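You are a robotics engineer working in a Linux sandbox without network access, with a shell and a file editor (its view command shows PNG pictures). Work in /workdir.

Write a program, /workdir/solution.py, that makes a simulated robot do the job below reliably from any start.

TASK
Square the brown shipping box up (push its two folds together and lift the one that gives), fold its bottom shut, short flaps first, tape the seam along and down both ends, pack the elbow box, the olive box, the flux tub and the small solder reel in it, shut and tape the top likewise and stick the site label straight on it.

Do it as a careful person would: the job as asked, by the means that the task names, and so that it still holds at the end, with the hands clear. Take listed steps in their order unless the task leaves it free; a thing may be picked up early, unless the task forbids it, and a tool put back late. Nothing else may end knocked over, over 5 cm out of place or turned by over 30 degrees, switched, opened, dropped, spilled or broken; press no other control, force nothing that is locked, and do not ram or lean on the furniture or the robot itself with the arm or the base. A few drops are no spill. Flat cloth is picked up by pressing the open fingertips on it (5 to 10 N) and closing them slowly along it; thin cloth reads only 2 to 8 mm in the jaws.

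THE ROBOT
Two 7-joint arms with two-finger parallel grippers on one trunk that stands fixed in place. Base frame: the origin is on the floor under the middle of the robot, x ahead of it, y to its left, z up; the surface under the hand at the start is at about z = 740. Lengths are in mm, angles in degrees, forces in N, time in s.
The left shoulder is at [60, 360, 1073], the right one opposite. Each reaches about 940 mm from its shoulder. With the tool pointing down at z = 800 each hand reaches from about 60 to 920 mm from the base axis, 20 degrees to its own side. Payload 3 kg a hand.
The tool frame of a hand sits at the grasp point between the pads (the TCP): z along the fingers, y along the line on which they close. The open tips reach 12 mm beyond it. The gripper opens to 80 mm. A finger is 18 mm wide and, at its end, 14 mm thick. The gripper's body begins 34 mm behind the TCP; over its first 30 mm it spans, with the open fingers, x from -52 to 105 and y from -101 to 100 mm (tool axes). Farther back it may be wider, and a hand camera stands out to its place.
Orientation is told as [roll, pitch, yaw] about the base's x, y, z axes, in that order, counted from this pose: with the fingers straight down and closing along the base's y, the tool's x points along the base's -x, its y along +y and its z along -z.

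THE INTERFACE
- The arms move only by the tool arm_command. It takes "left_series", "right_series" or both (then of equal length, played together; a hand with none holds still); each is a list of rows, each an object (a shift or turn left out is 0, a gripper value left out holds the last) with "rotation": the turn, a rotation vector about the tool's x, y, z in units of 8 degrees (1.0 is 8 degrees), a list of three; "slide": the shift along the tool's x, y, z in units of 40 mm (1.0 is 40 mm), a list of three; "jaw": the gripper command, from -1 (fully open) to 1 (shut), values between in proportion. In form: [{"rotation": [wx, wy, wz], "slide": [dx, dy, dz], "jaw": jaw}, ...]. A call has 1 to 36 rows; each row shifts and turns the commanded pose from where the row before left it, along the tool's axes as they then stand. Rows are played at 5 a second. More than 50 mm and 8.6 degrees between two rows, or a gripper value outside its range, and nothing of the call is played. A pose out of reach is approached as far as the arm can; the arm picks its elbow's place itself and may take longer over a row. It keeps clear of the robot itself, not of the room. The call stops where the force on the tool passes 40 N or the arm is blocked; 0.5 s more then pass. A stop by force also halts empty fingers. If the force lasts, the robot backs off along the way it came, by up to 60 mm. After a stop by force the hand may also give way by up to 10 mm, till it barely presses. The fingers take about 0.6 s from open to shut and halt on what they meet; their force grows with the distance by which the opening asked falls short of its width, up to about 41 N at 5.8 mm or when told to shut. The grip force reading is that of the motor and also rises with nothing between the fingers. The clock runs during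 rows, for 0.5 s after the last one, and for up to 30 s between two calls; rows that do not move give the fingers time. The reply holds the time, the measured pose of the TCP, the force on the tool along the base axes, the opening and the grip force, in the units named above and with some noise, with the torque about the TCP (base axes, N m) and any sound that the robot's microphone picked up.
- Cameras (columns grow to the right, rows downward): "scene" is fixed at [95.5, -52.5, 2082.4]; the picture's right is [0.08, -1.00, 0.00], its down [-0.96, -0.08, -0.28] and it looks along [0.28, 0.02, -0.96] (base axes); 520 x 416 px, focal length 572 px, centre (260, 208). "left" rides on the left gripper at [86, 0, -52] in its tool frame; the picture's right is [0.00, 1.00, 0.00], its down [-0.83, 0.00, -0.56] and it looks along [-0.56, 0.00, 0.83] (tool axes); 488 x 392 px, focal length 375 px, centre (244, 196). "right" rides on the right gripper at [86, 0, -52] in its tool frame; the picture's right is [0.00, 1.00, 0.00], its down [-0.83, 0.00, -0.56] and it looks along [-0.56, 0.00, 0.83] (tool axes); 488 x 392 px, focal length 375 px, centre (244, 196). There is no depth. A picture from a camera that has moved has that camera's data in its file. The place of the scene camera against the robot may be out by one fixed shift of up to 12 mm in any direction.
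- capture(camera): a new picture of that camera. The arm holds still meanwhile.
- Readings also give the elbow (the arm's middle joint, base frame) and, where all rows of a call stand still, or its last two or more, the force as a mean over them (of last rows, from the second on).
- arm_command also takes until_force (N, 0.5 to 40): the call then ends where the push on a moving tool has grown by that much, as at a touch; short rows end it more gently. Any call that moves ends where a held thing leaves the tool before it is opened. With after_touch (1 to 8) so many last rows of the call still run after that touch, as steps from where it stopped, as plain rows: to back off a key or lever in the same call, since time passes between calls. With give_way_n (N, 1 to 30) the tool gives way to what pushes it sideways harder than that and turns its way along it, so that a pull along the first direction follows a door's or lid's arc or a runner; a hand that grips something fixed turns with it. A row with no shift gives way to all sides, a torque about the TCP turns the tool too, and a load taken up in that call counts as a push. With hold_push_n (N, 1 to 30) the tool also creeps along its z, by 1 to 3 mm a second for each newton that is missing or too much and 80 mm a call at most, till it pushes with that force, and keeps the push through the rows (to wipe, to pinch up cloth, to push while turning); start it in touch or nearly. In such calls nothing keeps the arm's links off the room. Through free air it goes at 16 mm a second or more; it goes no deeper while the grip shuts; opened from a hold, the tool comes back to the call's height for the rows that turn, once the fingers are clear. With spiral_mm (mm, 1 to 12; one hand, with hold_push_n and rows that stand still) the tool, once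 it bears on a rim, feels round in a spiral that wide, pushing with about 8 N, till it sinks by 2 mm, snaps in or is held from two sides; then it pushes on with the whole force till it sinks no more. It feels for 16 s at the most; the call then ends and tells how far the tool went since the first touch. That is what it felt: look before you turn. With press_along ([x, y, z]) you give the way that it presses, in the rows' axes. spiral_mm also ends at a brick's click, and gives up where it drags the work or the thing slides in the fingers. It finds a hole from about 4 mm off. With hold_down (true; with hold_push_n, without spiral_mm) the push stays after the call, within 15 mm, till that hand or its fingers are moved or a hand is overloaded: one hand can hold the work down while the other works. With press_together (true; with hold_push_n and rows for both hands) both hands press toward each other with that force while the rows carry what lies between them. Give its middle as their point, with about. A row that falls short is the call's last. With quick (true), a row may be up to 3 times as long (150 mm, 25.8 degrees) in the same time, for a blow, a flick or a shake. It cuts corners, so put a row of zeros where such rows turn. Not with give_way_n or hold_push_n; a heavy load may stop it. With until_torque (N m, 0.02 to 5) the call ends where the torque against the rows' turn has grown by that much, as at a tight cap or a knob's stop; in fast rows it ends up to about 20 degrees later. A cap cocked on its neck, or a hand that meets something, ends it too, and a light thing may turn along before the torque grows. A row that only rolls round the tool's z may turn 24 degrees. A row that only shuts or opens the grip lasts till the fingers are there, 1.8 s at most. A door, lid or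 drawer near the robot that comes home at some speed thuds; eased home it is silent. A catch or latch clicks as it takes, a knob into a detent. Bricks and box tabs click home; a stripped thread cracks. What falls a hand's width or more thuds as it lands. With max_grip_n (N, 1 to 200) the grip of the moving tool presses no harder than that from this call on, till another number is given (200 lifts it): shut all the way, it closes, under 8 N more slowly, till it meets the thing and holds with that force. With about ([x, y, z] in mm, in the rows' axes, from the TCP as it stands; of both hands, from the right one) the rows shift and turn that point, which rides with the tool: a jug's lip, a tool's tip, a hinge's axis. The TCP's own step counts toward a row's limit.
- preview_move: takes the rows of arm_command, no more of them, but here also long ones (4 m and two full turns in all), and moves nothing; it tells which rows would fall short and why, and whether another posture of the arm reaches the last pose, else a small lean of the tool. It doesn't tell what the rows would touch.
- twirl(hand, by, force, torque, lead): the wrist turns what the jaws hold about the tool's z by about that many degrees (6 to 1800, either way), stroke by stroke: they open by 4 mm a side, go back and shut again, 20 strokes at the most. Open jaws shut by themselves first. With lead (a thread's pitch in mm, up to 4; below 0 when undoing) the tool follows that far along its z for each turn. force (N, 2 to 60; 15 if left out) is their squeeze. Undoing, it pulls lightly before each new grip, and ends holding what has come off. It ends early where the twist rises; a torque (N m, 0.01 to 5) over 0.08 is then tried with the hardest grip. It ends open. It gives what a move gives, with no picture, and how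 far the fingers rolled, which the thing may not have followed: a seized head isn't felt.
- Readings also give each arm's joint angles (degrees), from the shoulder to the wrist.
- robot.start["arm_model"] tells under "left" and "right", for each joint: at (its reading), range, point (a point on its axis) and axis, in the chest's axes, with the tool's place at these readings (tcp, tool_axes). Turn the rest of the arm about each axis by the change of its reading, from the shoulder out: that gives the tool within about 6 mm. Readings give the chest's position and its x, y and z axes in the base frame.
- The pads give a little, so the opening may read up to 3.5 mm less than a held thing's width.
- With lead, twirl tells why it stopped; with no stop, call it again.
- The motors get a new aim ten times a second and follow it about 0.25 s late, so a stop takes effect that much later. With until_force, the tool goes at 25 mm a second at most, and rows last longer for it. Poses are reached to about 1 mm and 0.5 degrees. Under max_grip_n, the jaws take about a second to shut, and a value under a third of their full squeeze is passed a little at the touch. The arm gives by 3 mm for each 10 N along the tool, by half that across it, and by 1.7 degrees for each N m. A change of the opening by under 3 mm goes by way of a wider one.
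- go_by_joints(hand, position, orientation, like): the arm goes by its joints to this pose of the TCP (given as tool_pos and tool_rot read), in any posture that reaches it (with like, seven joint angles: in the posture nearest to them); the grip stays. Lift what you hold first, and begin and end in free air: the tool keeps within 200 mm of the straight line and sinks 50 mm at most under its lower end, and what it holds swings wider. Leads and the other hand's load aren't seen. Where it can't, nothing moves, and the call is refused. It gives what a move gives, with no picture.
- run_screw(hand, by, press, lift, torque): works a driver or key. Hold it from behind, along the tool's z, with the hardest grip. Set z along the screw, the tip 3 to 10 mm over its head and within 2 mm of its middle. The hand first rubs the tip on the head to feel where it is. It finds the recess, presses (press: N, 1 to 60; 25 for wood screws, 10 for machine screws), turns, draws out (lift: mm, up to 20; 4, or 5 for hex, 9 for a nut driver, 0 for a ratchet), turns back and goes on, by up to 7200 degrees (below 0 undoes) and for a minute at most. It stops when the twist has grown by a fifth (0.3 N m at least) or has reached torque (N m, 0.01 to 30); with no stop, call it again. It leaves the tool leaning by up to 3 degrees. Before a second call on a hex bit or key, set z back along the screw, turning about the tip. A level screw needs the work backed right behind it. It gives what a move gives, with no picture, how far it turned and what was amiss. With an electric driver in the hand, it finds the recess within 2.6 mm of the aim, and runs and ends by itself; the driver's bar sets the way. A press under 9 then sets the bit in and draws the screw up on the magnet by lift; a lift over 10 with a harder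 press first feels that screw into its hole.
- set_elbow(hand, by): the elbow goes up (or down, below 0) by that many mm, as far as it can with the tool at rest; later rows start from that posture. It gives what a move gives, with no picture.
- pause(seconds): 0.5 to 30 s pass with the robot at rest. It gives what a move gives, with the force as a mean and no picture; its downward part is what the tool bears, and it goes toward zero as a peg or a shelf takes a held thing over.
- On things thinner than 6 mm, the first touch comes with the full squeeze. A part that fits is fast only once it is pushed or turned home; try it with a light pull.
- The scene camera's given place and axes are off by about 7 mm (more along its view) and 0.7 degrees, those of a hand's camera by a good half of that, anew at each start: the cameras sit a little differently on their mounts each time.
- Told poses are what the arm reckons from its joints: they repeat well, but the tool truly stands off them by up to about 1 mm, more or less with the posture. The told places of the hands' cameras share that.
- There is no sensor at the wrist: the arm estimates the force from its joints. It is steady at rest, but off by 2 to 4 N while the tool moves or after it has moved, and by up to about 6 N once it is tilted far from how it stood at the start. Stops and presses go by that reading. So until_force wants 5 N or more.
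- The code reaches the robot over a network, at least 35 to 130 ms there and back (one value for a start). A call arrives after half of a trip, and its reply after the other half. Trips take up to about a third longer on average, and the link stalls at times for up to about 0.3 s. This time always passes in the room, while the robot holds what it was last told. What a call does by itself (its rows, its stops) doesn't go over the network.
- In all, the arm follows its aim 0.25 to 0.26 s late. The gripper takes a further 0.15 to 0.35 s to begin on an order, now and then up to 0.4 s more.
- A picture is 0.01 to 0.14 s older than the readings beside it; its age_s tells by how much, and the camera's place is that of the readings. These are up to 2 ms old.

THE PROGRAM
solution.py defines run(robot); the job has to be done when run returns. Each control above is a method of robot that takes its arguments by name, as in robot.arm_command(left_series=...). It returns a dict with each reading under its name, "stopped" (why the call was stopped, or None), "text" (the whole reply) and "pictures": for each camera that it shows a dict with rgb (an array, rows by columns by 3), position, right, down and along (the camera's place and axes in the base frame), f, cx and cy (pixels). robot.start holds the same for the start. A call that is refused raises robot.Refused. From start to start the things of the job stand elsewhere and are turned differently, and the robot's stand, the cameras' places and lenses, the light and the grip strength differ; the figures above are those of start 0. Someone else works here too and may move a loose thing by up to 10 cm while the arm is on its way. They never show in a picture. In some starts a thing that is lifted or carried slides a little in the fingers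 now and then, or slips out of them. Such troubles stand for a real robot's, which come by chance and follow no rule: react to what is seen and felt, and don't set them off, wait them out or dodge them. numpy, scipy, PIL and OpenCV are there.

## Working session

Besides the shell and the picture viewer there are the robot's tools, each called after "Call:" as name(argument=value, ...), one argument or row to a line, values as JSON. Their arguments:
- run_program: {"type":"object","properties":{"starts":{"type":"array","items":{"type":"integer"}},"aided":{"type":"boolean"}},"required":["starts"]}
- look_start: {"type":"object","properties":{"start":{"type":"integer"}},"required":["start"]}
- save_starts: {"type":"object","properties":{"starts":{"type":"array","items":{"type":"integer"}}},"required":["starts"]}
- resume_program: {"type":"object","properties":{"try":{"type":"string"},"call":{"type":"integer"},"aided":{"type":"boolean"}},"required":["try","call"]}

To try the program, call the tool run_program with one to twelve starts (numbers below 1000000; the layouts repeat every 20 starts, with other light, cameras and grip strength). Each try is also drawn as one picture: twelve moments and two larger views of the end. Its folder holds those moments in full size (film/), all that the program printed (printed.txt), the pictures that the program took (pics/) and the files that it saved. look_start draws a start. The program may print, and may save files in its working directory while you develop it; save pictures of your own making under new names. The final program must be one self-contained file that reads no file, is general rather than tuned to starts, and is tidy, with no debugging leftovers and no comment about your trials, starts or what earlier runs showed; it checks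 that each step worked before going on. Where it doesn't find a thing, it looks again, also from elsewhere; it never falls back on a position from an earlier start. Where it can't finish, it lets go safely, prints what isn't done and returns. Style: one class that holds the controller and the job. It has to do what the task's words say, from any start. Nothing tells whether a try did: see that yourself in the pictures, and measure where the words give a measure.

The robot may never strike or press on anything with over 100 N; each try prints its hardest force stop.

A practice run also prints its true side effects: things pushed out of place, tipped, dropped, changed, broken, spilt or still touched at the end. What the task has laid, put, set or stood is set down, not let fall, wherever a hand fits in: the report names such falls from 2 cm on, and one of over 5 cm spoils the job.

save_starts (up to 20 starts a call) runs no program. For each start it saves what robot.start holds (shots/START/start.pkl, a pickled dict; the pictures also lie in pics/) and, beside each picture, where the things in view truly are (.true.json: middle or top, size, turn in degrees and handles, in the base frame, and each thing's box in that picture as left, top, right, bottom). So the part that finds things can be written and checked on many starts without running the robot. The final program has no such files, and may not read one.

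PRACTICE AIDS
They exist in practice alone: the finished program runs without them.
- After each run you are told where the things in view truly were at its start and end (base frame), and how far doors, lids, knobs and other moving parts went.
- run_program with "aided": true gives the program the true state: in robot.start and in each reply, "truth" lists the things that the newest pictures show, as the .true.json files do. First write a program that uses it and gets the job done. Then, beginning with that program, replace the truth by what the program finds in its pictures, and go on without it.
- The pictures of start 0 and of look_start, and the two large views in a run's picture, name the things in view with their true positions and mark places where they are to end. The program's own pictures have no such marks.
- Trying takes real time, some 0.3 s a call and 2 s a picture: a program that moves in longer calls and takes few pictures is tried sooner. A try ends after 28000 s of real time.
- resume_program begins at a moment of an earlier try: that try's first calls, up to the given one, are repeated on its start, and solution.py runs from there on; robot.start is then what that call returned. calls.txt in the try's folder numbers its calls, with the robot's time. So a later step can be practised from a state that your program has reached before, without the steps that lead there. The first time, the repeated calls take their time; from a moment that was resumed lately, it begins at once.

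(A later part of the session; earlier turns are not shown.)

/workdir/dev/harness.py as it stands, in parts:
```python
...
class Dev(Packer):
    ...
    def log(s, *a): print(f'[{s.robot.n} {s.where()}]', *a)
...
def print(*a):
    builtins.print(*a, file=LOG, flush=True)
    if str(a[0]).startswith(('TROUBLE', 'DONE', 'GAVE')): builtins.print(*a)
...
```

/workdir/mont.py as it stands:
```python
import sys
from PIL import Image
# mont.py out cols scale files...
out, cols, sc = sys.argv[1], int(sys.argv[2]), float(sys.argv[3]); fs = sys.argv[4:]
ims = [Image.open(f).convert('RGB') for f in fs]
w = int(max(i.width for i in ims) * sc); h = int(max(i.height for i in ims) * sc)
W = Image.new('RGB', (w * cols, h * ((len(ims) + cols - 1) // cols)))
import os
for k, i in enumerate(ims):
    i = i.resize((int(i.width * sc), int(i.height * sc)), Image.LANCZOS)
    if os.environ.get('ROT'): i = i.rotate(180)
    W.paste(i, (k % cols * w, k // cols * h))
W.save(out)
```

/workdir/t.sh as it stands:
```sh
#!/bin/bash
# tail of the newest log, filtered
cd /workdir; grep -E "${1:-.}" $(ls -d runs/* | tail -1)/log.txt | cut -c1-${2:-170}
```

```bash
cd /workdir && ./t.sh 'found box|seam|   T|wall \(|TROUBLE' 250 | head -50; ls runs/124_start168/pics | tr '\n' ' '
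```

```text
[68] found box [ 490.5 -158.6    0.3] 0 true [487.0, -159.0, 921.0] -90.0 bw=90 lw=90 rw=90
[83] found box [ 494.9 -157.2   -4.4] 0 true [491.0, -159.0, 921.0] -95.0 bbf=52 bw=88 fbf=51 lbf=95 lw=92 rbf=92 rw=92
[85] found box [ 494.6 -157.2   -4.2] 0 true [491.0, -159.0, 921.0] -95.0 bbf=52 bw=88 fbf=51 lbf=95 lw=92 rbf=92 rw=92
[106 sight_seam:1652] seam [-18.8   1.4   1. ] true [476.0, -157.0, 921.0] [ 475.8 -155.8   -3.2]
   T box {'centre': [390.0, -152.0, 876.0], 'size': [240.0, 101.0, 4.0], 'yaw': -93.0, 'tilt': 90, 'foot_top_z': [826.0, 927.0]}
   T box inside {'top': [476.0, -157.0, 921.0], 'size': [228.0, 158.0], 'yaw': -93.0}
   T box back bottom flap {'centre': [519.0, -165.0, 927.0], 'handles': [[482.0, -202.0, 927.0]], 'moves': 'turns', 'axis': [-0.06, -1.0, 0.0], 'pivot': [563.0, -167.0, 927.0], 'now': 90.3, 'shut_open': [90.0, 0.0]}
   T box front bottom flap {'centre': [433.0, -154.0, 927.0], 'handles': [[470.0, -117.0, 926.0]], 'moves': 'turns', 'axis': [0.06, 1.0, 0.0], 'pivot': [390.0, -152.0, 927.0], 'now': 90.4, 'shut_open': [90.0, 0.0]}
   T box back wall {'centre': [563.0, -167.0, 876.0], 'moves': 'turns', 'axis': [0.0, 0.0, 1.0], 'pivot': [554.0, -287.0, 876.0], 'now': 92.0, 'shut_open': [90.0, 0.0]}
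   T box left bottom flap {'centre': [479.0, -81.0, 919.0], 'handles': [[503.0, -118.0, 916.0]], 'moves': 'turns', 'axis': [1.0, -0.09, 0.0], 'pivot': [483.0, -38.0, 923.0], 'now': 95.3, 'shut_open': [90.0, 0.0]}
   T red tape gun {'centre': [510.0, 54.0, 1110.0], 'size': [307.0, 125.0, 58.0], 'yaw': 2.0, 'tilt': 87, 'foot_top_z': [955.0, 1265.0], 'handles': [[505.0, 36.0, 1204.0]]}
   T box left wall {'centre': [483.0, -38.0, 876.0], 'moves': 'turns', 'axis': [0.0, 0.0, 1.0], 'pivot': [568.0, -48.0, 876.0], 'now': 88.0, 'shut_open': [90.0, 0.0]}
   T box back top flap {'centre': [562.0, -167.0, 783.0], 'handles': [[562.0, -167.0, 748.0]], 'moves': 'turns', 'axis': [0.06, 1.0, 0.0], 'pivot': [563.0, -167.0, 826.0], 'now': 0.5, 'shut_open': [90.0, 0.0]}
   T box front top flap {'centre': [392.0, -152.0, 783.0], 'handles': [[394.0, -152.0, 748.0]], 'moves': 'turns', 'axis': [-0.06, -1.0, 0.0], 'pivot': [390.0, -152.0, 826.0], 'now': 2.9, 'shut_open': [90.0, 0.0]}
   T box left top flap {'centre': [483.0, -38.0, 786.0], 'handles': [[483.0, -38.0, 752.0]], 'moves': 'turns', 'axis': [-1.0, 0.09, 0.0], 'pivot': [483.0, -38.0, 830.0], 'now': 0.0, 'shut_open': [90.0, 0.0]}
[109 bear_on_wall:1671]    wall (-45.0, 6) [-139.3  -44.8] pry 0.0 [ 0.7  4.7 -5.1] 
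[110 bear_on_wall:1671]    wall (-45.0, 6) [-140.4  -45.7] pry 0.8 [ 0.6  6.2 -3.9] rip
[111 bear_on_wall:1671]    wall (-28, 5) [-135.9  -28.2] pry 0.8 [ 0.   6.1 -4.8] rip
[112 bear_on_wall:1671]    wall (-6, 4) [-135.4   -6.1] pry 1.4 [-0.1  6.8 -3.5] rip
[120 tape_seam:1254] roller [ 60.   7. -15.] [55.3 13.  -0.4] 21.8 [0.3 2.1 6.8] [0.3 0.2 0.8] rip, rip, rip, rip
[121 tape_seam:1256] roller [115.   6. -18.] [108.7  12.6  -1.1] 21.8 [1.2 1.8 7.4] [0.4 0.8 0.6] rip, rip
[126 bear_on_wall:1671]    wall (-12, 2) [147.4 -11. ] pry 1.4 [ 1.5  2.5 -4.8] 
[127 bear_on_wall:1671]    wall (-28, 3) [144.7 -27.4] pry 1.4 [ 2.5  1.6 -2. ] 
[128 bear_on_wall:1671]    wall (-28, 3) [143.3 -29.6] pry 1.4 [ 1.3 -0.4 -3.3] rip
[129 bear_on_wall:1671]    wall (-47.0, 2) [142.6 -47.8] pry 1.4 [ 0.6 -3.2 -1.3] rip
[142] found box [ 480.  -159.8   -3.4] 0 true [477.0, -156.0, 921.0] -93.0 bbf=90 bw=92 fbf=90 ftf=2 lbf=95 lw=88 rbf=92 rw=88
089_right.json 089_right.png 091_right.json 091_right.png 110_right.json 110_right.png 113_right.json 113_right.png 115_right.json 115_right.png 118_right.json 118_right.png 128_right.json 128_right.png 137_right.json 137_right.png 178_right.json 178_right.png 181_left.json 181_left.png 183_right.json 183_right.png 186_right.json 186_right.png 
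```

```bash
cd /workdir && ls runs/123_start173/pics/*right.png | sed -n 17,34p | xargs -n1 basename | tr '\n' ' '; echo; ls runs/109_start151/pics/*right.png | sed -n 14,26p | xargs -n1 basename| tr '\n' ' '; grep -n "capture" runs/123_start173/calls.txt | sed -n 20,40p | cut -c1-60 | tr '\n' ';'; sed -n '/\[148/,/TROUBLE/p' runs/123_start173/log.txt | cut -c1-170 | head -12;  sed -n '/\[105/,/TROUBLE/p' runs/109_start151/log.txt | cut -c1-170 | head -12
```

```text
107_right.png 111_right.png 126_right.png 128_right.png 130_right.png 143_right.png 153_right.png 162_right.png 165_right.png 174_right.png 183_right.png 222_right.png 224_right.png 227_right.png 236_right.png 245_right.png 283_right.png 289_right.png 
087_right.png 089_right.png 107_right.png 110_right.png 112_right.png 115_right.png 125_right.png 134_right.png 175_right.png 178_right.png 181_right.png 190_right.png 199_right.png 80:80 214.1 s capture;82:82 218.1 s capture;85:85 225.8 s capture;98:98 257.1 s capture;100:100 261.1 s capture;102:102 264.3 s capture;113:113 294.3 s capture;121:121 321.5 s capture;129:129 341.1 s capture;132:132 348.5 s capture;140:140 364.6 s capture;148:148 385.0 s capture;184:184 453.8 s capture;186:186 457.9 s capture;189:189 466.2 s capture;197:197 482.8 s capture;205:205 502.2 s capture;241:241 584.1 s capture;244:244 591.5 s capture;246:246 595.1 s capture;249:249 601.0 s capture;[148 sight_gun:1650] gun reach None [-20.7  32.5 258.2] grip 35.4
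[148 sight_seam:1652] seam [-11.   1.   0.] true None [ 482.3 -156.2   -5. ]
[149 start_tape:1225] roller [-146.1  -45.     3. ] [-147.7  -45.4   -0.8] 21.9 [ 0.9  1.1 -3.2] [-1.   4.5 17.4] 
[150 start_tape:1230] roller [-128.1  -45.     3. ] [-134.9  -46.7   -2.3] 21.9 [ 0.5  2.6 -4.4] [-1.7  5.  17.7] 
[151 bear_on_wall:1671]    wall (-45.0, 6) [-140.7  -44.6] pry 0.0 [ 0.3  2.8 -4.5] 
[152 bear_on_wall:1671]    wall (-45.0, 6) [-140.   -45.5] pry 0.8 [ 1.   4.3 -3.6] 
[153 bear_on_wall:1671]    wall (-45.0, 6) [-138.8  -44.6] pry 1.7 [ 1.6  5.2 -4.7] 
[154 bear_on_wall:1671]    wall (-45.0, 6) [-136.6  -45.6] pry 2.5 [ 0.2  5.7 -4.6] 
[155 bear_on_wall:1671]    wall (-45.0, 6) [-134.8  -45.8] pry 3.3 [ 0.4  5.8 -4. ] 
[156 bear_on_wall:1671]    wall (-45.0, 6) [-136.5  -45.1] pry 5.0 [ 0.1  6.1 -5.3] 
[157 bear_on_wall:1671]    wall (-45.0, 6) [-134.8  -44.9] pry 5.8 [ 0.9  5.  -4.4] 
[158 bear_on_wall:1671]    wall (-45.0, 6) [-133.2  -44.6] pry 6.7 [-0.3  6.3 -3.3] 
[105 sight_gun:1430] gun reach None [-18.9  32.5 259.9] grip 42.2
[105 sight_seam:1432] seam [-8.5  0.7  0. ] true None [ 481.6 -157.    -5. ]
[106 start_tape:1064] roller [-146.1  -45.     3. ] [-147.1  -45.3   -1.7] 21.8 [ 0.5  0.1 -4.3] [ 2.8  2.  15.8] 
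[107 start_tape:1069] roller [-128.1  -45.     3. ] [-135.9  -46.1   -1.7] 21.8 [ 0.1  3.3 -4. ] [ 1.8  2.5 15.4] 
[108 bear_on_wall:1451]    wall (-45.0, 6) [-141.7  -45.2] pry 0.0 [-0.6  4.9 -4.6] 
[109 bear_on_wall:1451]    wall (-45.0, 6) [-142.2  -45.1] pry 0.8 [ 0.3  5.8 -4. ] 
[110 bear_on_wall:1451]    wall (-45.0, 6) [-140.1  -45.3] pry 1.7 [ 0.2  6.9 -3.2] 
[111 bear_on_wall:1451]    wall (-45.0, 6) [-138.1  -44.6] pry 2.2 [-0.4  6.5 -3.5] 
[112 bear_on_wall:1451]    wall (-45.0, 6) [-137.2  -44.8] pry 3.1 [-0.3  6.9 -2.3] 
[113 bear_on_wall:1451]    wall (-45.0, 6) [-137.   -45.9] pry 4.4 [-0.6  5.8 -4.1] 
[114 bear_on_wall:1451]    wall (-45.0, 6) [-137.4  -44.7] pry 5.8 [-0.9  5.3 -2.7] 
[115 bear_on_wall:1451]    wall (-45.0, 6) [-135.3  -45.2] pry 6.7 [-0.1  5.  -3.5] 
```

```bash
cd /workdir && python3 mont.py v/a.png 3 1.6 runs/123_start168/pics/136_right.png runs/123_start173/pics/183_right.png runs/109_start151/pics/134_right.png runs/124_start168/pics/137_right.png runs/123_start173/pics/245_right.png runs/109_start151/pics/199_right.png
```

```text
(no output)
```

View /workdir/v/a.png

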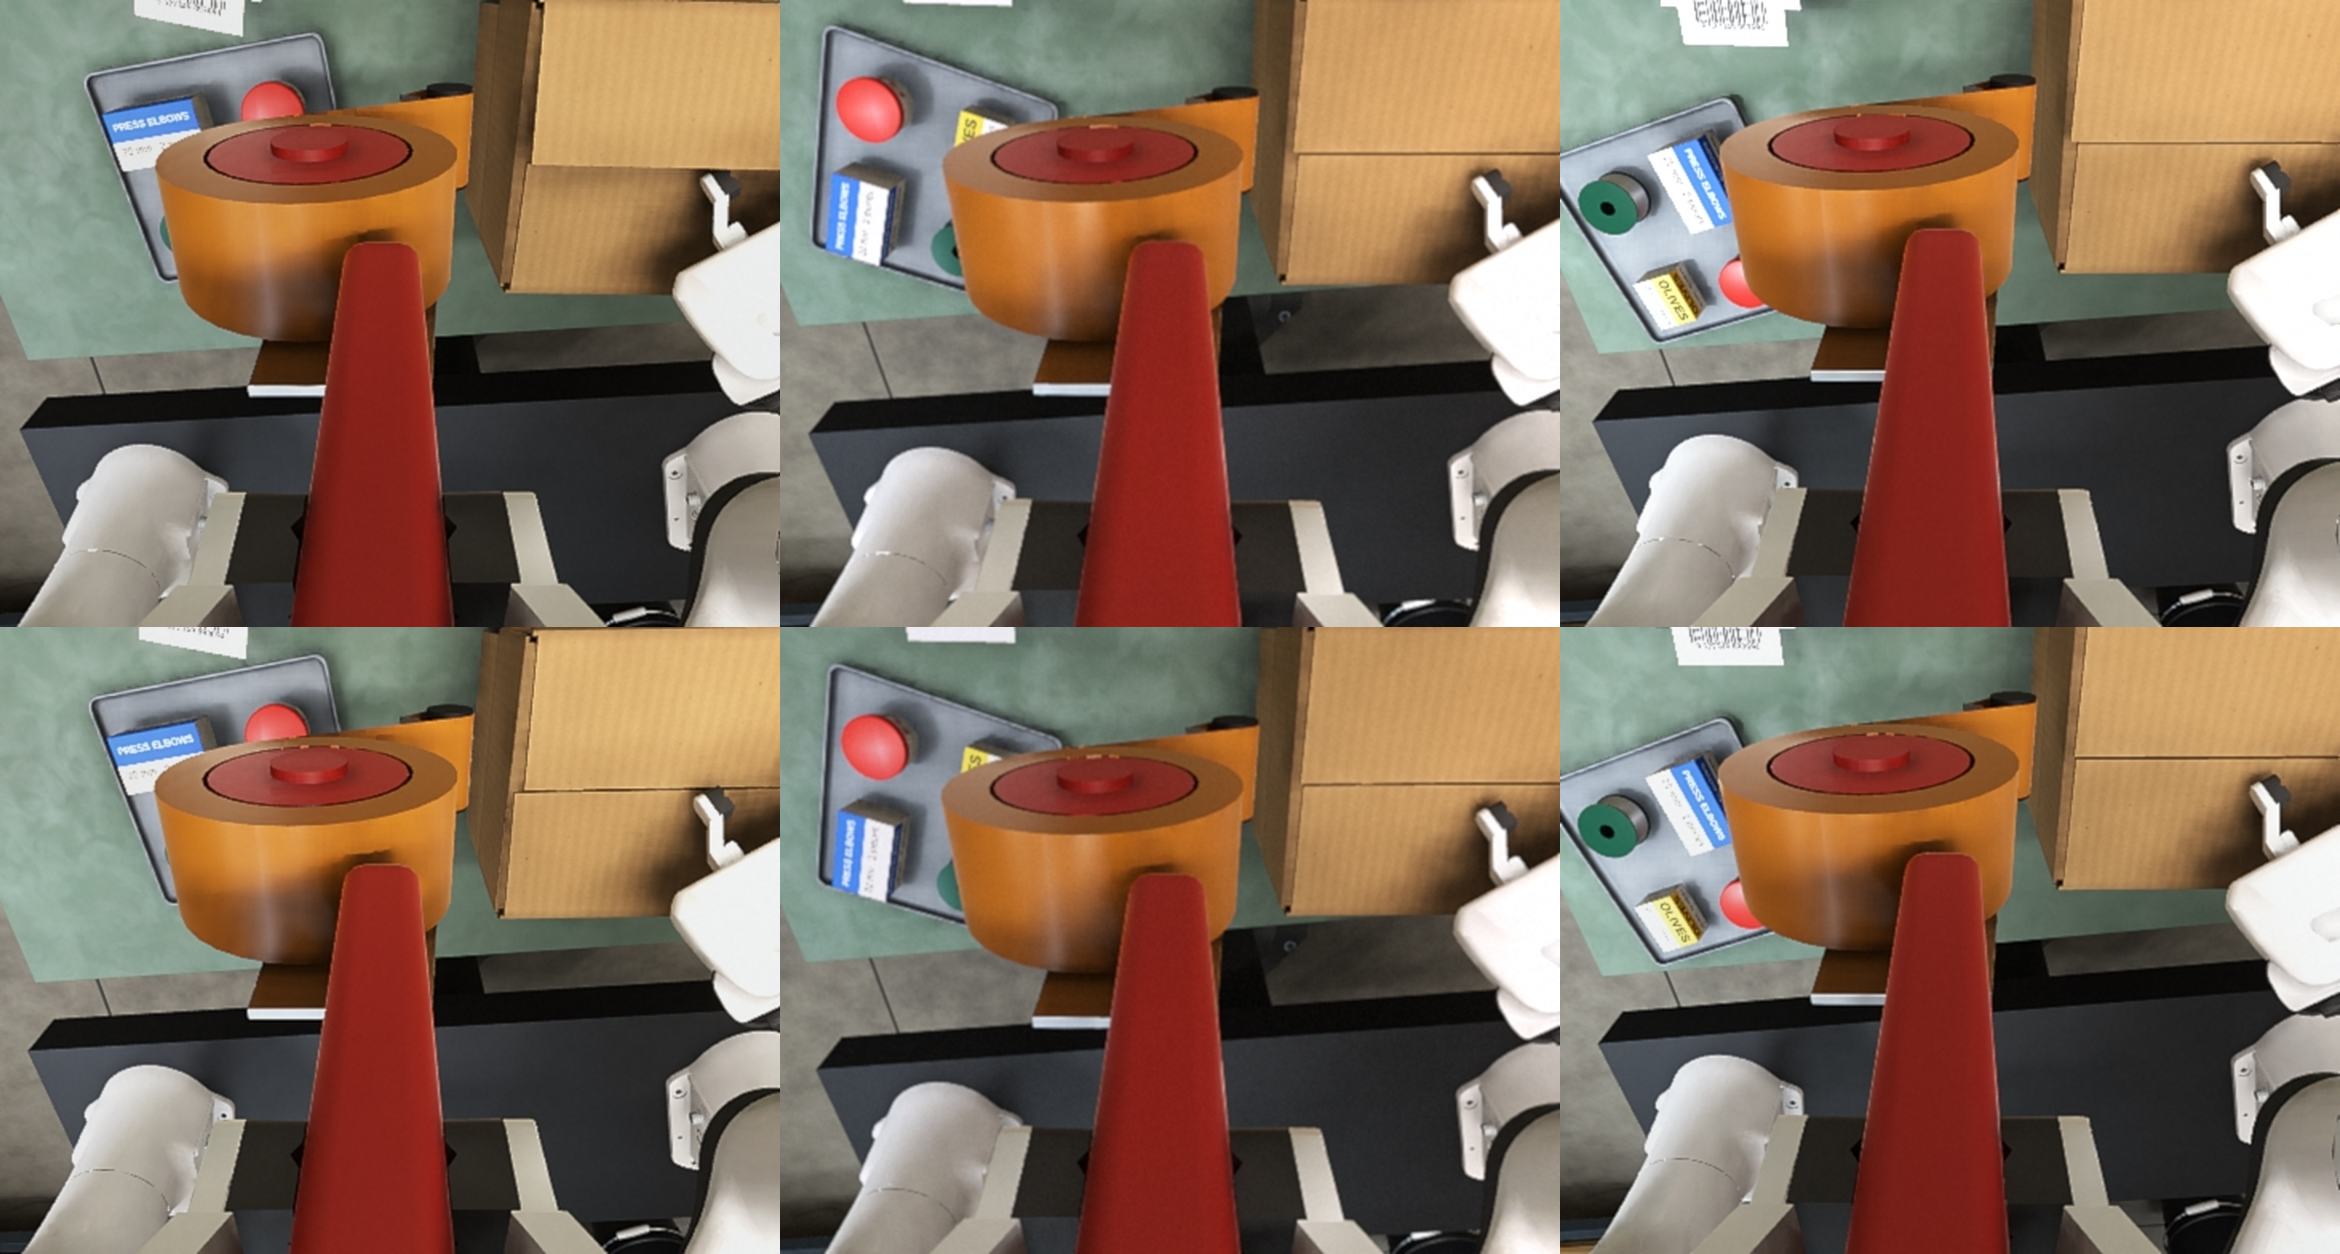

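```bash
cd /workdir && cat > /tmp/st.py <<'EOF'
import glob,re
rows=[]
for f in sorted(glob.glob('runs/10[89]_*/log.txt')+glob.glob('runs/12[34]_*/log.txt')):
    L=open(f).read().split('\n'); stage=''
    for i,l in enumerate(L):
        if l.startswith('== '): stage=l.split()[1]
        if 'sight_seam' in l:
            corr=re.findall(r'-?\d+\.\d*',l.split('seam [')[1])[0]
            grip=L[i-1].split('grip')[1]
            a=re.findall(r'\[([^\]]*)\]',L[i+1]); lf=a[-1]
            n=0; res='?'
            for m in L[i+2:i+40]:
                if 'TROUBLE' in m: res='FAIL'; break
                n+=1
                if 'rip' in m: res='ok'; break
            rows.append((float(lf.split()[2]),f[5:17],stage,corr,grip,lf,n,res))
for r in sorted(rows):
    if r[2]=='4': print(*r[1:])
print([ (r[0],r[6]) for r in sorted(rows) if r[2]!='4'])
EOF
python3 /tmp/st.py
```

```text
Traceback (most recent call last):
  File "/tmp/st.py", line 16, in <module>
    rows.append((float(lf.split()[2]),f[5:17],stage,corr,grip,lf,n,res))
                       ~~~~~~~~~~^^^
IndexError: list index out of range
```

```bash
cd /workdir && sed -i "s/lf=a\[-1\]/lf=a[-1] if len(a[-1].split())==3 else '0 0 0'/" /tmp/st.py && python3 /tmp/st.py
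```

```text
124_start168 4 -18.8  42.7 0 0 0 14 ok
123_start167 4 -5.9  33.5  2.   2.5 11.3 3 ok
108_start145 4 -6.5  24.3  1.  -0.8 12.1 1 ok
109_start164 4 -3.  35.8  2.7  0.  13.4 3 ok
109_start162 4 -4.5  32.1  0.2  0.3 13.7 4 ok
108_start153 4 -10.  41.2 -1.3  6.2 13.8 3 ok
109_start112 4 -6.8  41.1 -0.6 -0.2 14.  3 ok
108_start144 4 -7.6  22.3 -0.2 -0.7 14.1 1 ok
109_start151 4 -9.  41.2  0.6  2.5 14.2 3 ok
108_start141 4 -6.5  42.4  1.5 -1.3 14.3 2 ok
123_start112 4 -8.5  41.7 -0.5  0.  14.8 3 ok
109_start166 4 -4.4  29.8 -0.4 -0.1 14.9 6 ok
109_start159 4 -8.1  34.2  2.3 -1.  15.  3 ok
109_start165 4 -5.1  37.0  5.5 -0.4 15.  2 ok
123_start171 4 -6.6  31.2  1.3  1.1 15.3 4 ok
108_start152 4 -5.  31.8  0.7  2.5 15.5 4 ok
123_start151 4 -9.  41.3  2.2  1.1 15.6 2 ok
109_start160 4 -9.1  32.9  2.5  1.6 15.7 3 ok
123_start169 4 -10.  43.7 -0.2  0.9 15.7 3 ok
109_start151 4 -8.5  42.2  2.8  2.  15.8 18 FAIL
108_start157 4 -6.5  34.2  0.9  2.3 16.2 3 ok
123_start158 4 -4.9  38.0  3.1  2.6 16.2 2 ok
109_start161 4 -3.5  30.1  2.2  2.7 16.3 5 ok
108_start151 4 -6.5  41.6  2.   3.2 16.6 2 ok
108_start156 4 -5.9  25.4  0.8  0.5 16.7 10 ok
109_start0/l 4 -7.5  41.3  0.   2.1 16.7 3 ok
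108_start149 4 -6.6  26.3  0.8  0.6 16.9 9 ok
123_start160 4 -9.  33.2  3.6  1.3 16.9 3 ok
108_start147 4 -8.5  25.0  0.6  2.  17.2 9 ok
123_start173 4 -11.  35.4 -1.   4.5 17.4 17 FAIL
123_start173 4 -9.  35.3 -0.4  3.7 17.5 3 ok
108_start148 4 -8.5  37.9  2.  -1.5 17.6 3 ok
108_start146 4 -7.  21.7 -1.4  5.1 18.5 1 ok
109_start163 4 -9.  38.7  1.1  1.4 18.5 2 ok
123_start170 4 -6.1  38.0  3.6  2.9 18.8 2 ok
123_start172 4 -7.1  31.7  1.  -0.1 19.3 4 ok
109_start158 4 -5.4  37.4  3.8  1.  20.1 3 ok
123_start168 4 -3.9  42.7  0.3  4.9 23.7 2 ok
123_start168 4 0.  42.5  0.1  2.3 28.9 18 FAIL
[(0.0, 4), (0.0, 3), (0.0, 7), (0.0, 4), (10.5, 4), (10.7, 4), (11.1, 1), (11.5, 6), (11.9, 2), (12.2, 2), (12.3, 2), (13.7, 4), (14.6, 4), (14.9, 2), (14.9, 2), (14.9, 3), (15.1, 4), (15.3, 3), (15.7, 4), (15.8, 2), (15.8, 3), (15.9, 3), (16.0, 2), (16.5, 8), (16.6, 3), (16.7, 8), (16.8, 4), (16.9, 1), (17.3, 1), (17.3, 2), (17.7, 3), (19.0, 4)]
```

```bash
cd /workdir && cat > /tmp/st2.py <<'EOF'
import glob,re
rows=[]
num=lambda s:[float(x) for x in re.findall(r'-?\d+\.?\d*',s)]
for f in sorted(glob.glob('runs/10[89]_*/log.txt')+glob.glob('runs/12[3]_*/log.txt')):
    L=open(f).read().split('\n'); stage=''
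    for i,l in enumerate(L):
        if l.startswith('== '): stage=l.split()[1]
        if 'gun reach' in l and 'None' not in l: first=num(l.split('gun reach')[1])
        if 'sight_seam' in l:
            second=num(L[i-1].split('None')[1])
            n=0; res='?'
            for m in L[i+2:i+40]:
                if 'TROUBLE' in m: res='FAIL'; break
                n+=1
                if 'rip' in m: res='ok'; break
            land=None
            for j in range(i+2,i+70):
                if j<len(L) and 'tape_seam' in L[j]:
                    land=num(re.findall(r'\[([^\]]*)\]',L[j-1])[2])[1]; break
                if j<len(L) and 'TROUBLE' in L[j]: break
            rows.append((round(first[0]-second[2],1),f[5:17],stage,first[0],first[1],first[3],second[0],second[2],second[3],n,res,land))
for r in sorted(rows)[::-1]: print(*r)
EOF
python3 /tmp/st2.py
```

```text
10.3 123_start171 13 267.4 -27.3 264.1 -23.6 257.1 30.7 4 ok 23.0
9.1 123_start173 4 267.3 -23.5 264.5 -20.7 258.2 35.4 17 FAIL None
8.7 109_start151 4 268.6 -22.1 266.0 -18.9 259.9 42.2 18 FAIL None
8.5 123_start168 4 265.8 -29.8 262.1 -27.3 257.3 42.7 2 ok 19.9
8.0 123_start173 13 265.8 -30.7 261.9 -28.4 257.8 34.8 4 ok 19.4
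8.0 123_start171 4 267.5 -25.9 264.4 -22.7 259.5 31.2 4 ok 21.1
7.9 123_start173 4 265.5 -25.2 262.4 -22.9 257.6 35.3 3 ok 20.0
7.8 108_start153 13 265.9 -30.6 262.1 -28.8 258.1 40.4 2 ok 18.6
7.7 123_start168 4 266.4 -28.4 262.9 -24.8 258.7 42.5 18 FAIL None
7.5 108_start153 4 265.9 -28.8 262.3 -27.0 258.4 41.2 3 ok 19.5
7.2 123_start151 13 268.6 -19.6 266.3 -17.3 261.4 41.5 2 ok 18.8
6.9 108_start146 13 267.5 -21.2 265.0 -19.0 260.6 22.2 1 ok 15.1
6.8 123_start151 4 268.9 -15.8 267.1 -14.0 262.1 41.3 2 ok 19.6
6.8 108_start148 4 266.9 -28.1 263.4 -26.5 260.1 37.9 3 ok 18.8
6.7 108_start151 4 269.5 -19.3 267.3 -15.5 262.8 41.6 2 ok 19.3
6.5 108_start151 13 269.4 -18.8 267.2 -16.4 262.9 41.5 2 ok 18.2
6.4 109_start151 4 268.9 -18.9 266.7 -16.1 262.5 41.2 3 ok 18.8
6.4 108_start148 13 268.3 -23.0 265.6 -20.2 261.9 37.9 3 ok 18.4
6.2 108_start141 13 266.5 -28.4 263.0 -25.9 260.3 42.9 4 ok 17.6
5.0 108_start144 13 267.7 -28.4 264.2 -29.2 262.7 22.0 3 ok 11.4
4.7 108_start145 4 267.4 -24.9 264.4 -23.6 262.7 24.3 1 ok 12.8
4.6 109_start166 13 268.4 -22.6 265.7 -21.7 263.8 29.7 6 ok 17.5
4.5 109_start112 13 268.1 -23.8 265.3 -24.0 263.6 42.0 3 ok 15.7
4.5 109_start0/l 13 265.4 -32.0 261.3 -31.9 260.9 40.6 2 ok 14.7
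4.3 109_start162 13 267.7 -28.5 264.2 -28.1 263.4 31.7 4 ok 16.3
4.3 109_start161 13 268.5 -16.3 266.7 -14.9 264.2 30.2 7 ok 18.7
4.3 108_start145 13 269.3 -26.0 266.2 -25.7 265.0 23.9 1 ok 12.4
4.0 108_start146 4 267.6 -18.2 265.5 -17.3 263.6 21.7 1 ok 12.5
3.8 108_start149 4 268.8 -21.6 266.3 -20.2 265.0 26.3 9 ok 19.4
3.8 108_start149 13 267.6 -23.7 264.8 -22.8 263.8 25.6 8 ok 18.4
3.6 123_start169 4 269.5 -18.9 267.3 -18.5 265.9 43.7 3 ok 15.2
3.6 109_start162 4 266.8 -20.3 264.4 -18.7 263.2 32.1 4 ok 16.6
3.6 109_start161 4 268.0 -17.1 266.0 -15.9 264.4 30.1 5 ok 17.7
3.5 109_start165 13 267.5 -22.3 264.9 -22.0 264.0 36.9 2 ok 16.4
3.4 123_start158 4 269.4 -19.0 267.2 -18.2 266.0 38.0 2 ok 15.5
3.2 108_start152 13 268.2 -14.6 266.6 -13.9 265.0 31.2 4 ok 16.0
3.1 123_start169 13 270.0 -16.9 268.1 -16.7 266.9 43.6 3 ok 14.4
3.1 109_start166 4 266.9 -21.1 264.4 -20.1 263.8 29.8 6 ok 16.9
3.0 109_start162 13 266.8 -22.2 264.2 -23.2 263.8 32.1 4 ok 15.5
2.9 108_start141 4 267.8 -20.1 265.5 -19.8 264.9 42.4 2 ok 15.0
2.8 109_start158 4 268.2 -19.5 265.9 -18.9 265.4 37.4 3 ok 15.6
2.7 108_start144 4 268.4 -22.1 265.8 -21.0 265.7 22.3 1 ok 10.1
2.6 123_start170 13 267.1 -21.3 264.6 -20.1 264.5 37.7 3 ok 14.5
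2.6 108_start147 13 268.1 -21.6 265.6 -21.1 265.5 25.1 8 ok 17.3
2.5 108_start152 4 268.5 -19.1 266.3 -18.8 266.0 31.8 4 ok 15.4
2.4 109_start165 4 267.9 -19.8 265.6 -19.1 265.5 37.0 2 ok 15.7
2.3 109_start0/l 4 266.2 -30.2 262.4 -30.4 263.9 41.3 3 ok 13.9
2.1 109_start164 4 269.7 -16.2 267.9 -14.6 267.6 35.8 3 ok 15.5
2.1 109_start163 4 266.4 -18.1 264.3 -17.6 264.3 38.7 2 ok 14.0
2.0 109_start164 13 268.2 -18.4 266.1 -18.8 266.2 35.9 4 ok 14.4
2.0 109_start160 4 266.5 -18.5 264.4 -18.7 264.5 32.9 3 ok 16.0
1.9 109_start163 13 267.0 -22.3 264.4 -21.6 265.1 38.6 2 ok 12.8
1.6 123_start172 4 268.0 -13.2 266.5 -13.6 266.4 31.7 4 ok 15.5
1.5 123_start112 13 268.1 -21.5 265.6 -23.4 266.6 41.9 2 ok 12.8
1.4 123_start160 13 265.6 -21.8 263.0 -22.6 264.2 32.8 3 ok 14.5
1.4 108_start156 13 265.7 -28.2 262.2 -29.6 264.3 25.3 1 ok 8.0
1.1 123_start172 13 268.2 -15.9 266.4 -16.8 267.1 31.8 4 ok 14.1
1.0 123_start167 4 268.9 -23.7 266.1 -24.7 267.9 33.5 3 ok 13.6
1.0 109_start112 4 268.7 -18.7 266.6 -20.5 267.7 41.1 3 ok 13.2
0.9 108_start157 13 267.5 -22.4 264.9 -24.0 266.6 34.0 4 ok 13.2
0.8 123_start167 13 268.3 -25.1 265.3 -26.3 267.5 33.9 4 ok 12.5
0.8 123_start112 4 267.2 -20.5 264.8 -23.0 266.4 41.7 3 ok 12.8
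0.7 123_start160 4 265.7 -16.9 263.8 -16.4 265.0 33.2 3 ok 14.7
0.7 108_start147 4 267.0 -20.4 264.6 -21.7 266.3 25.0 9 ok 16.6
0.5 108_start157 4 267.1 -26.6 263.9 -27.1 266.6 34.2 3 ok 13.0
0.4 123_start158 13 268.6 -16.2 266.8 -17.2 268.2 37.8 2 ok 12.8
0.4 108_start156 4 266.9 -30.5 263.1 -32.4 266.5 25.4 10 ok 16.6
0.2 109_start159 13 266.7 -30.1 263.0 -32.4 266.5 34.1 3 ok 11.1
-0.3 123_start170 4 268.2 -20.8 265.8 -22.1 268.5 38.0 2 ok 11.8
-0.4 109_start159 4 267.4 -22.0 264.8 -23.8 267.8 34.2 3 ok 11.4
```

```bash
cd /workdir && cat dev/p4.py dev/p5.py; ls dev
```

```text
    # ---------------------------------------------------------------- packing

    def spread_flaps(self):
        """Bends the long flaps outwards, to make way for the hand."""
        self.find_box(carton(0, (90, 90), (0, 0)), carton(0, (90, 90), (0, SPREAD)))
        self.travel(*self.on_long_flaps(RIM_UPRIGHT, 10, 50, True), gap=0)
        self.move_both([self.on_long_flaps(RIM_UPRIGHT, angle, 0, True) for angle in (10, 0, -15, -30, -45)], step=15)
        self.pause(5)
        self.move_both([self.on_long_flaps(RIM_UPRIGHT, 0, 0, True), self.on_long_flaps(RIM_UPRIGHT, 0, 60, True)],
                       step=20)

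    def grasp(self, name, size, offset):
        """The pose for taking an item that leaves the hand most room, and the width gripped."""
        length, width, height = size
        place = self.items[name]
        obstacles = self.obstacles(but=name) + [self.box_obstacle(spread=32)]
        options = []
        for turn in range(0, 360, 15 if length == width else 90 if length < 60 and height < 50 else 180):
            yaw = wrap(place[2] + turn + 90) - 90
            across = width if turn % 180 == 0 else length
            for depth in (21, 16, 12):
                top = vec(place[0], place[1], TRAY_FLOOR + height)
                pose = touching(top, turned(UP, yaw) @ FINGERS_DOWN, (offset * (length > width), 0, 12 - depth))
                room = self.clearance(pose, across + 20, obstacles)
                merit = min(room, 10) + depth / 3 - abs(yaw + 70) / 100 - 20 * (not -235 < yaw < 50)
                options.append((merit, len(options), pose, across))
        return max(options)[2:]

    def over_item(self, pose, lift):
        return pose[0] + UP * lift, self.outward_lean('left', pose[0], 370, min(lift / 50, 1)) @ pose[1]

    def pick(self, name, offset):
        """Takes an item with its middle so far from the fingers' line, and returns the pose and the item's height."""
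        for _ in range(3):
            size, shape = self.find_item(name)
            pose, width = self.grasp(name, size, offset)
            self.travel(left=self.over_item(pose, 110), height=1000, gap=80)
            if self.still_there('left', shape, self.items[name]):
                break
        doubt = 14 if name in self.dropped else 6
        gap = min(width + 14 + doubt, 80)
        self.move([self.over_item(pose, 35)], step=25, gap=gap)
        if not self.attempt([pose], step=5, until_force=8):
            raise Trouble(f'the fingers came down on the {name}')
        self.grip('left', 0, 30)
        if abs(self.opening('left') - width) > doubt:
            self.grip('left', gap)
            raise Trouble(f'the {name} was missed')
        self.release = lambda: self.put_item_back(pose, gap)
        self.move([self.over_item(pose, 50)], step=20)
        return pose, size[2]

    def put_item_back(self, pose, gap):
        if self.opening('left') > 20:
            self.travel(left=self.over_item(pose, 50), height=pose[0][2] + 205)
            self.attempt([shifted(pose, -UP * 7)], step=4, until_force=6)
            self.grip('left', gap)
            self.move([self.over_item(pose, 50)], step=20)

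    def find_open_box(self):
        self.find_box(carton(0, (90, 90), (0, SPREAD)))
        self.go_home('right')

    def slide_box(self, distance):
        """Slides the open box to the right, or back, by its right flap."""
        middle, u, v = box_frame(self.box, RIM_UPRIGHT + FLAP - 26)
        first, last = ((middle + u * (HALF_U - 2 + along), tool_axes(-UP, -v)) for along in (0, distance))
        self.travel(right=shifted(first, UP * 60), gap=40)
        self.move(right=[first], step=8, until_force=8)
        self.grip('right', 0)
        self.attempt(right=[last], step=6)
        self.box[:2] += u[:2] * distance
        self.grip('right', 40)
        self.withdraw(right=UP * 60)
        self.find_open_box()

    def stray_in_box(self):
        """Whether something shows on the floor of the box, beside what has been placed there."""
        middle, u, v = box_frame(self.box, TABLE + 30)
        view = self.look_from('left', self.viewpoint('left', middle, 400, 0))
        spots = [middle + u * along + v * across for along in range(-110, 111, 10) for across in range(-70, 71, 10)
                 if abs(along) > 40 or not self.placed]
        return np.sum(self.sample(view['colours']['foreign'], np.array(spots)) > 0.5) > 6

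    def fell_into_box(self, name):
        """Looks for an item that slipped out on its way; unless it lies in the box, makes room for the hand at it."""
        self.items[name][:2] = (self.items[name][:2] + self.lost_at[:2]) / 2
        self.dropped.add(name)
        self.lost_at = None
        try:
            self.find_item(name)
        except NotFound:
            if self.stray_in_box():
                return True
            raise
        walls = self.box_obstacle()[0]
        depth = depth_in(walls, self.items[name])
        if -120 < depth < 0:
            self.go_home('left')
            free = min(-depth_in(walls, point) for point in outline(GUN_BODY, self.gun))
            self.slide_box(min(140 + depth, free - 10))
        return depth > 0

    def set_down(self, name, on_floor, highest):
        """Lowers an item till it stands at most so high in the box, if need be beside the middle, and lets go."""
        clear = UP * (WALL + FLAP + 15)
        self.travel(left=shifted(on_floor, clear), height=(on_floor[0] + clear)[2])
        self.raise_elbow('left', 1280)
        for along in (0, 50, -50) if self.dropped else (0,):
            pose = shifted(on_floor, box_frame(self.box, 0)[1] * along)
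            self.move([shifted(pose, UP * (highest + 7))], step=20)
            if self.attempt([shifted(pose, -UP * 14)], step=2, until_force=6):
                raise Trouble(f'the {name} found nothing to stand on')
            if self.pose('left')[0][2] < pose[0][2] + highest:
                self.grip('left', self.opening('left') + 19)
                self.release = None
                self.placed.add(name)
                self.move([shifted(pose, clear)], step=30)
                return
            self.move([shifted(pose, UP * (WALL - 15))], step=20)
        raise Trouble(f'the {name} did not get down into the box')

    def carry_into_box(self, name):
        across, base = ITEMS[name][4:]
        level = ITEMS[base][2] if base in self.placed else 0
        hand_across = across if level else np.clip(across, -26, 26)
        pose, height = self.pick(name, -abs(across - hand_across))
        aside = self.work_place[1] - self.box[1]
        if self.dropped and aside > 25:
            self.travel(left=(np.append(HOME['left'][:2], pose[0][2] + 205), pose[1]), height=pose[0][2] + 205)
            self.slide_box(-aside)
        middle, _, v = box_frame(self.box, pose[0][2] + TABLE + CARD - TRAY_FLOOR)
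        self.set_down(name, (middle + v * hand_across, tool_axes(-UP, -v * np.sign(across))),
                      WALL - 6 - height if self.dropped else level + 18)

    def pack(self, name):
        if name not in self.placed:
            self.go_home()
            self.find_open_box()
            if self.lost_at is None or not self.fell_into_box(name):
                self.carry_into_box(name)
        del self.items[name]

    def fold_top(self):
        shapes = [carton(0, (90, 90), flaps) for flaps in ((0, SPREAD), (88, 0), (88, 52))]
        self.go_home()
        if self.find_box(*shapes) < 2:
            self.fold_flaps(RIM_UPRIGHT, SPREAD)
            self.expect_box(*shapes[::-1])

    # ---------------------------------------------------------------- labelling

    def on_label(self, back, up):
        """The right hand, one finger above the other, at the end of the label that juts out of the feeder."""
        middle, u, v = box_frame(self.label, LABEL_LEVEL + up)
        return touching(middle + v * (17 - LABEL_LENGTH / 2 - back),
                        tool_axes(v * cosd(35) - UP * sind(35), -u), (0, 0, 12))

    def laying_label(self, slope, tilt, free_length, back=0, up=0):
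        """The right hand with the label, which slopes down to where its far end belongs on the near flap."""
        middle, u, v = box_frame(self.box, TOP_UPRIGHT + 2 + up)
        far_end = middle + v * LABEL_ACROSS + u * (LABEL_LENGTH / 2 + 5 - back)
        return touching(far_end + free_length * (UP * sind(slope) - u * cosd(slope)),
                        tool_axes(u * cosd(tilt) - UP * sind(tilt), v), (0, 0, 12))

    def lay_label(self):
        """Peels the label off the feeder and lays it on the near flap, far end first."""
        self.go_home()
        self.find_box(carton(0, (90, 90), (90, 90)))
        self.go_home('right')
        self.find_label()
        self.travel(left=(vec(*HOME['left']) + (-50, 180, 0), FINGERS_DOWN))
        self.travel(right=(vec(520, -100, 1100), FINGERS_DOWN), gap=30)
        self.swing('right', (vec(520, -50, 1080), self.on_label(0, 0)[1]), like=REACHING_AHEAD)
        self.move(right=[self.on_label(40, 150), self.on_label(40, 30)], step=30)
        self.move(right=[self.on_label(25, 2), self.on_label(0, 2), self.on_label(-2, 11)], step=8)
        self.grip('right', 0)
        self.move(right=[self.on_label(0, 30), self.on_label(5, 60), self.on_label(20, 110)], step=5)
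        self.travel(right=self.laying_label(44, 35, 97, up=25), height=980)
        arc = ((44, 35, 97), (36, 40, 96), (28, 45, 95), (20, 50, 95), (13, 54, 94), (8, 56, 93))
        self.move(right=[self.laying_label(*stage) for stage in arc], step=3, turn=2)
        self.move(right=[self.laying_label(*arc[-1], -4, 4)], step=4, gap=12)
        self.pause(0.5)
        self.move(right=[self.laying_label(*arc[-1], *away) for away in ((10, 8), (25, 15), (45, 40))], step=4)

    def check_label(self):
        middle, _, v = box_frame(self.box, TOP_UPRIGHT)
        expected = middle + v * LABEL_ACROSS
        self.travel(right=self.viewpoint('right', expected, 330), gap=42)
        place, match = self.fit(self.look('right'), label_sheet(TOP_UPRIGHT), (*expected[:2], self.box[2] + 90))
        if match < 0.5:
            raise Trouble('the label is not on the box')
        return place - (0, 0, 90)

    def press_label(self):
        """Presses the label down with both fingertips, spot by spot."""
        middle, u, v = box_frame(self.check_label(), TOP_UPRIGHT + 12)
        axes = tool_axes(-UP, -v)
        self.travel(right=(middle + UP * 12, axes), gap=42)
        self.attempt(right=[(middle - UP * 8, axes)], step=2, until_force=6)
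        middle[2] = self.pose('right')[0][2]
        for across in (0, -24, 24):
            spots = [middle + v * across + u * along for along in (21, 7, -7, -21)]
            self.move(right=[(middle + UP * 6, axes)] + [(spot + UP * height, axes) for spot in spots
                                                         for height in (6, 3, 1, -1, -3, -5, -5, -5, 6, 6)], step=25)
        self.move(right=[shifted(self.aim['right'], UP * 60)])
        self.check_label()
base.py
c1.py
c10.py
c11.py
c12.py
c13.py
c14.py
c2.py
c2.sh
c3.py
c4.py
c5.py
c6.py
c7.py
c8.py
c9.py
caps.py
col.py
col2.py
e1.py
ed.py
g20.py
harness.py
ik.py
k1.py
k10.py
k11.py
k12.py
k13.py
k14.py
k15.py
k16.py
k17.py
k18.py
k19.py
k2.py
k20.py
k21.py
k22.py
k3.py
k4.py
k5.py
k6.py
k6b.py
k7.py
k9.py
kin.py
lay.py
layouts.py
off.py
ortho.py
p1.py
p2.py
p3.py
p4.py
p5.py
p9.py
stats.sh
t1.py
t2.py
tp.py
v20.py
v21.py
x.py
x2.py
x3.py
```

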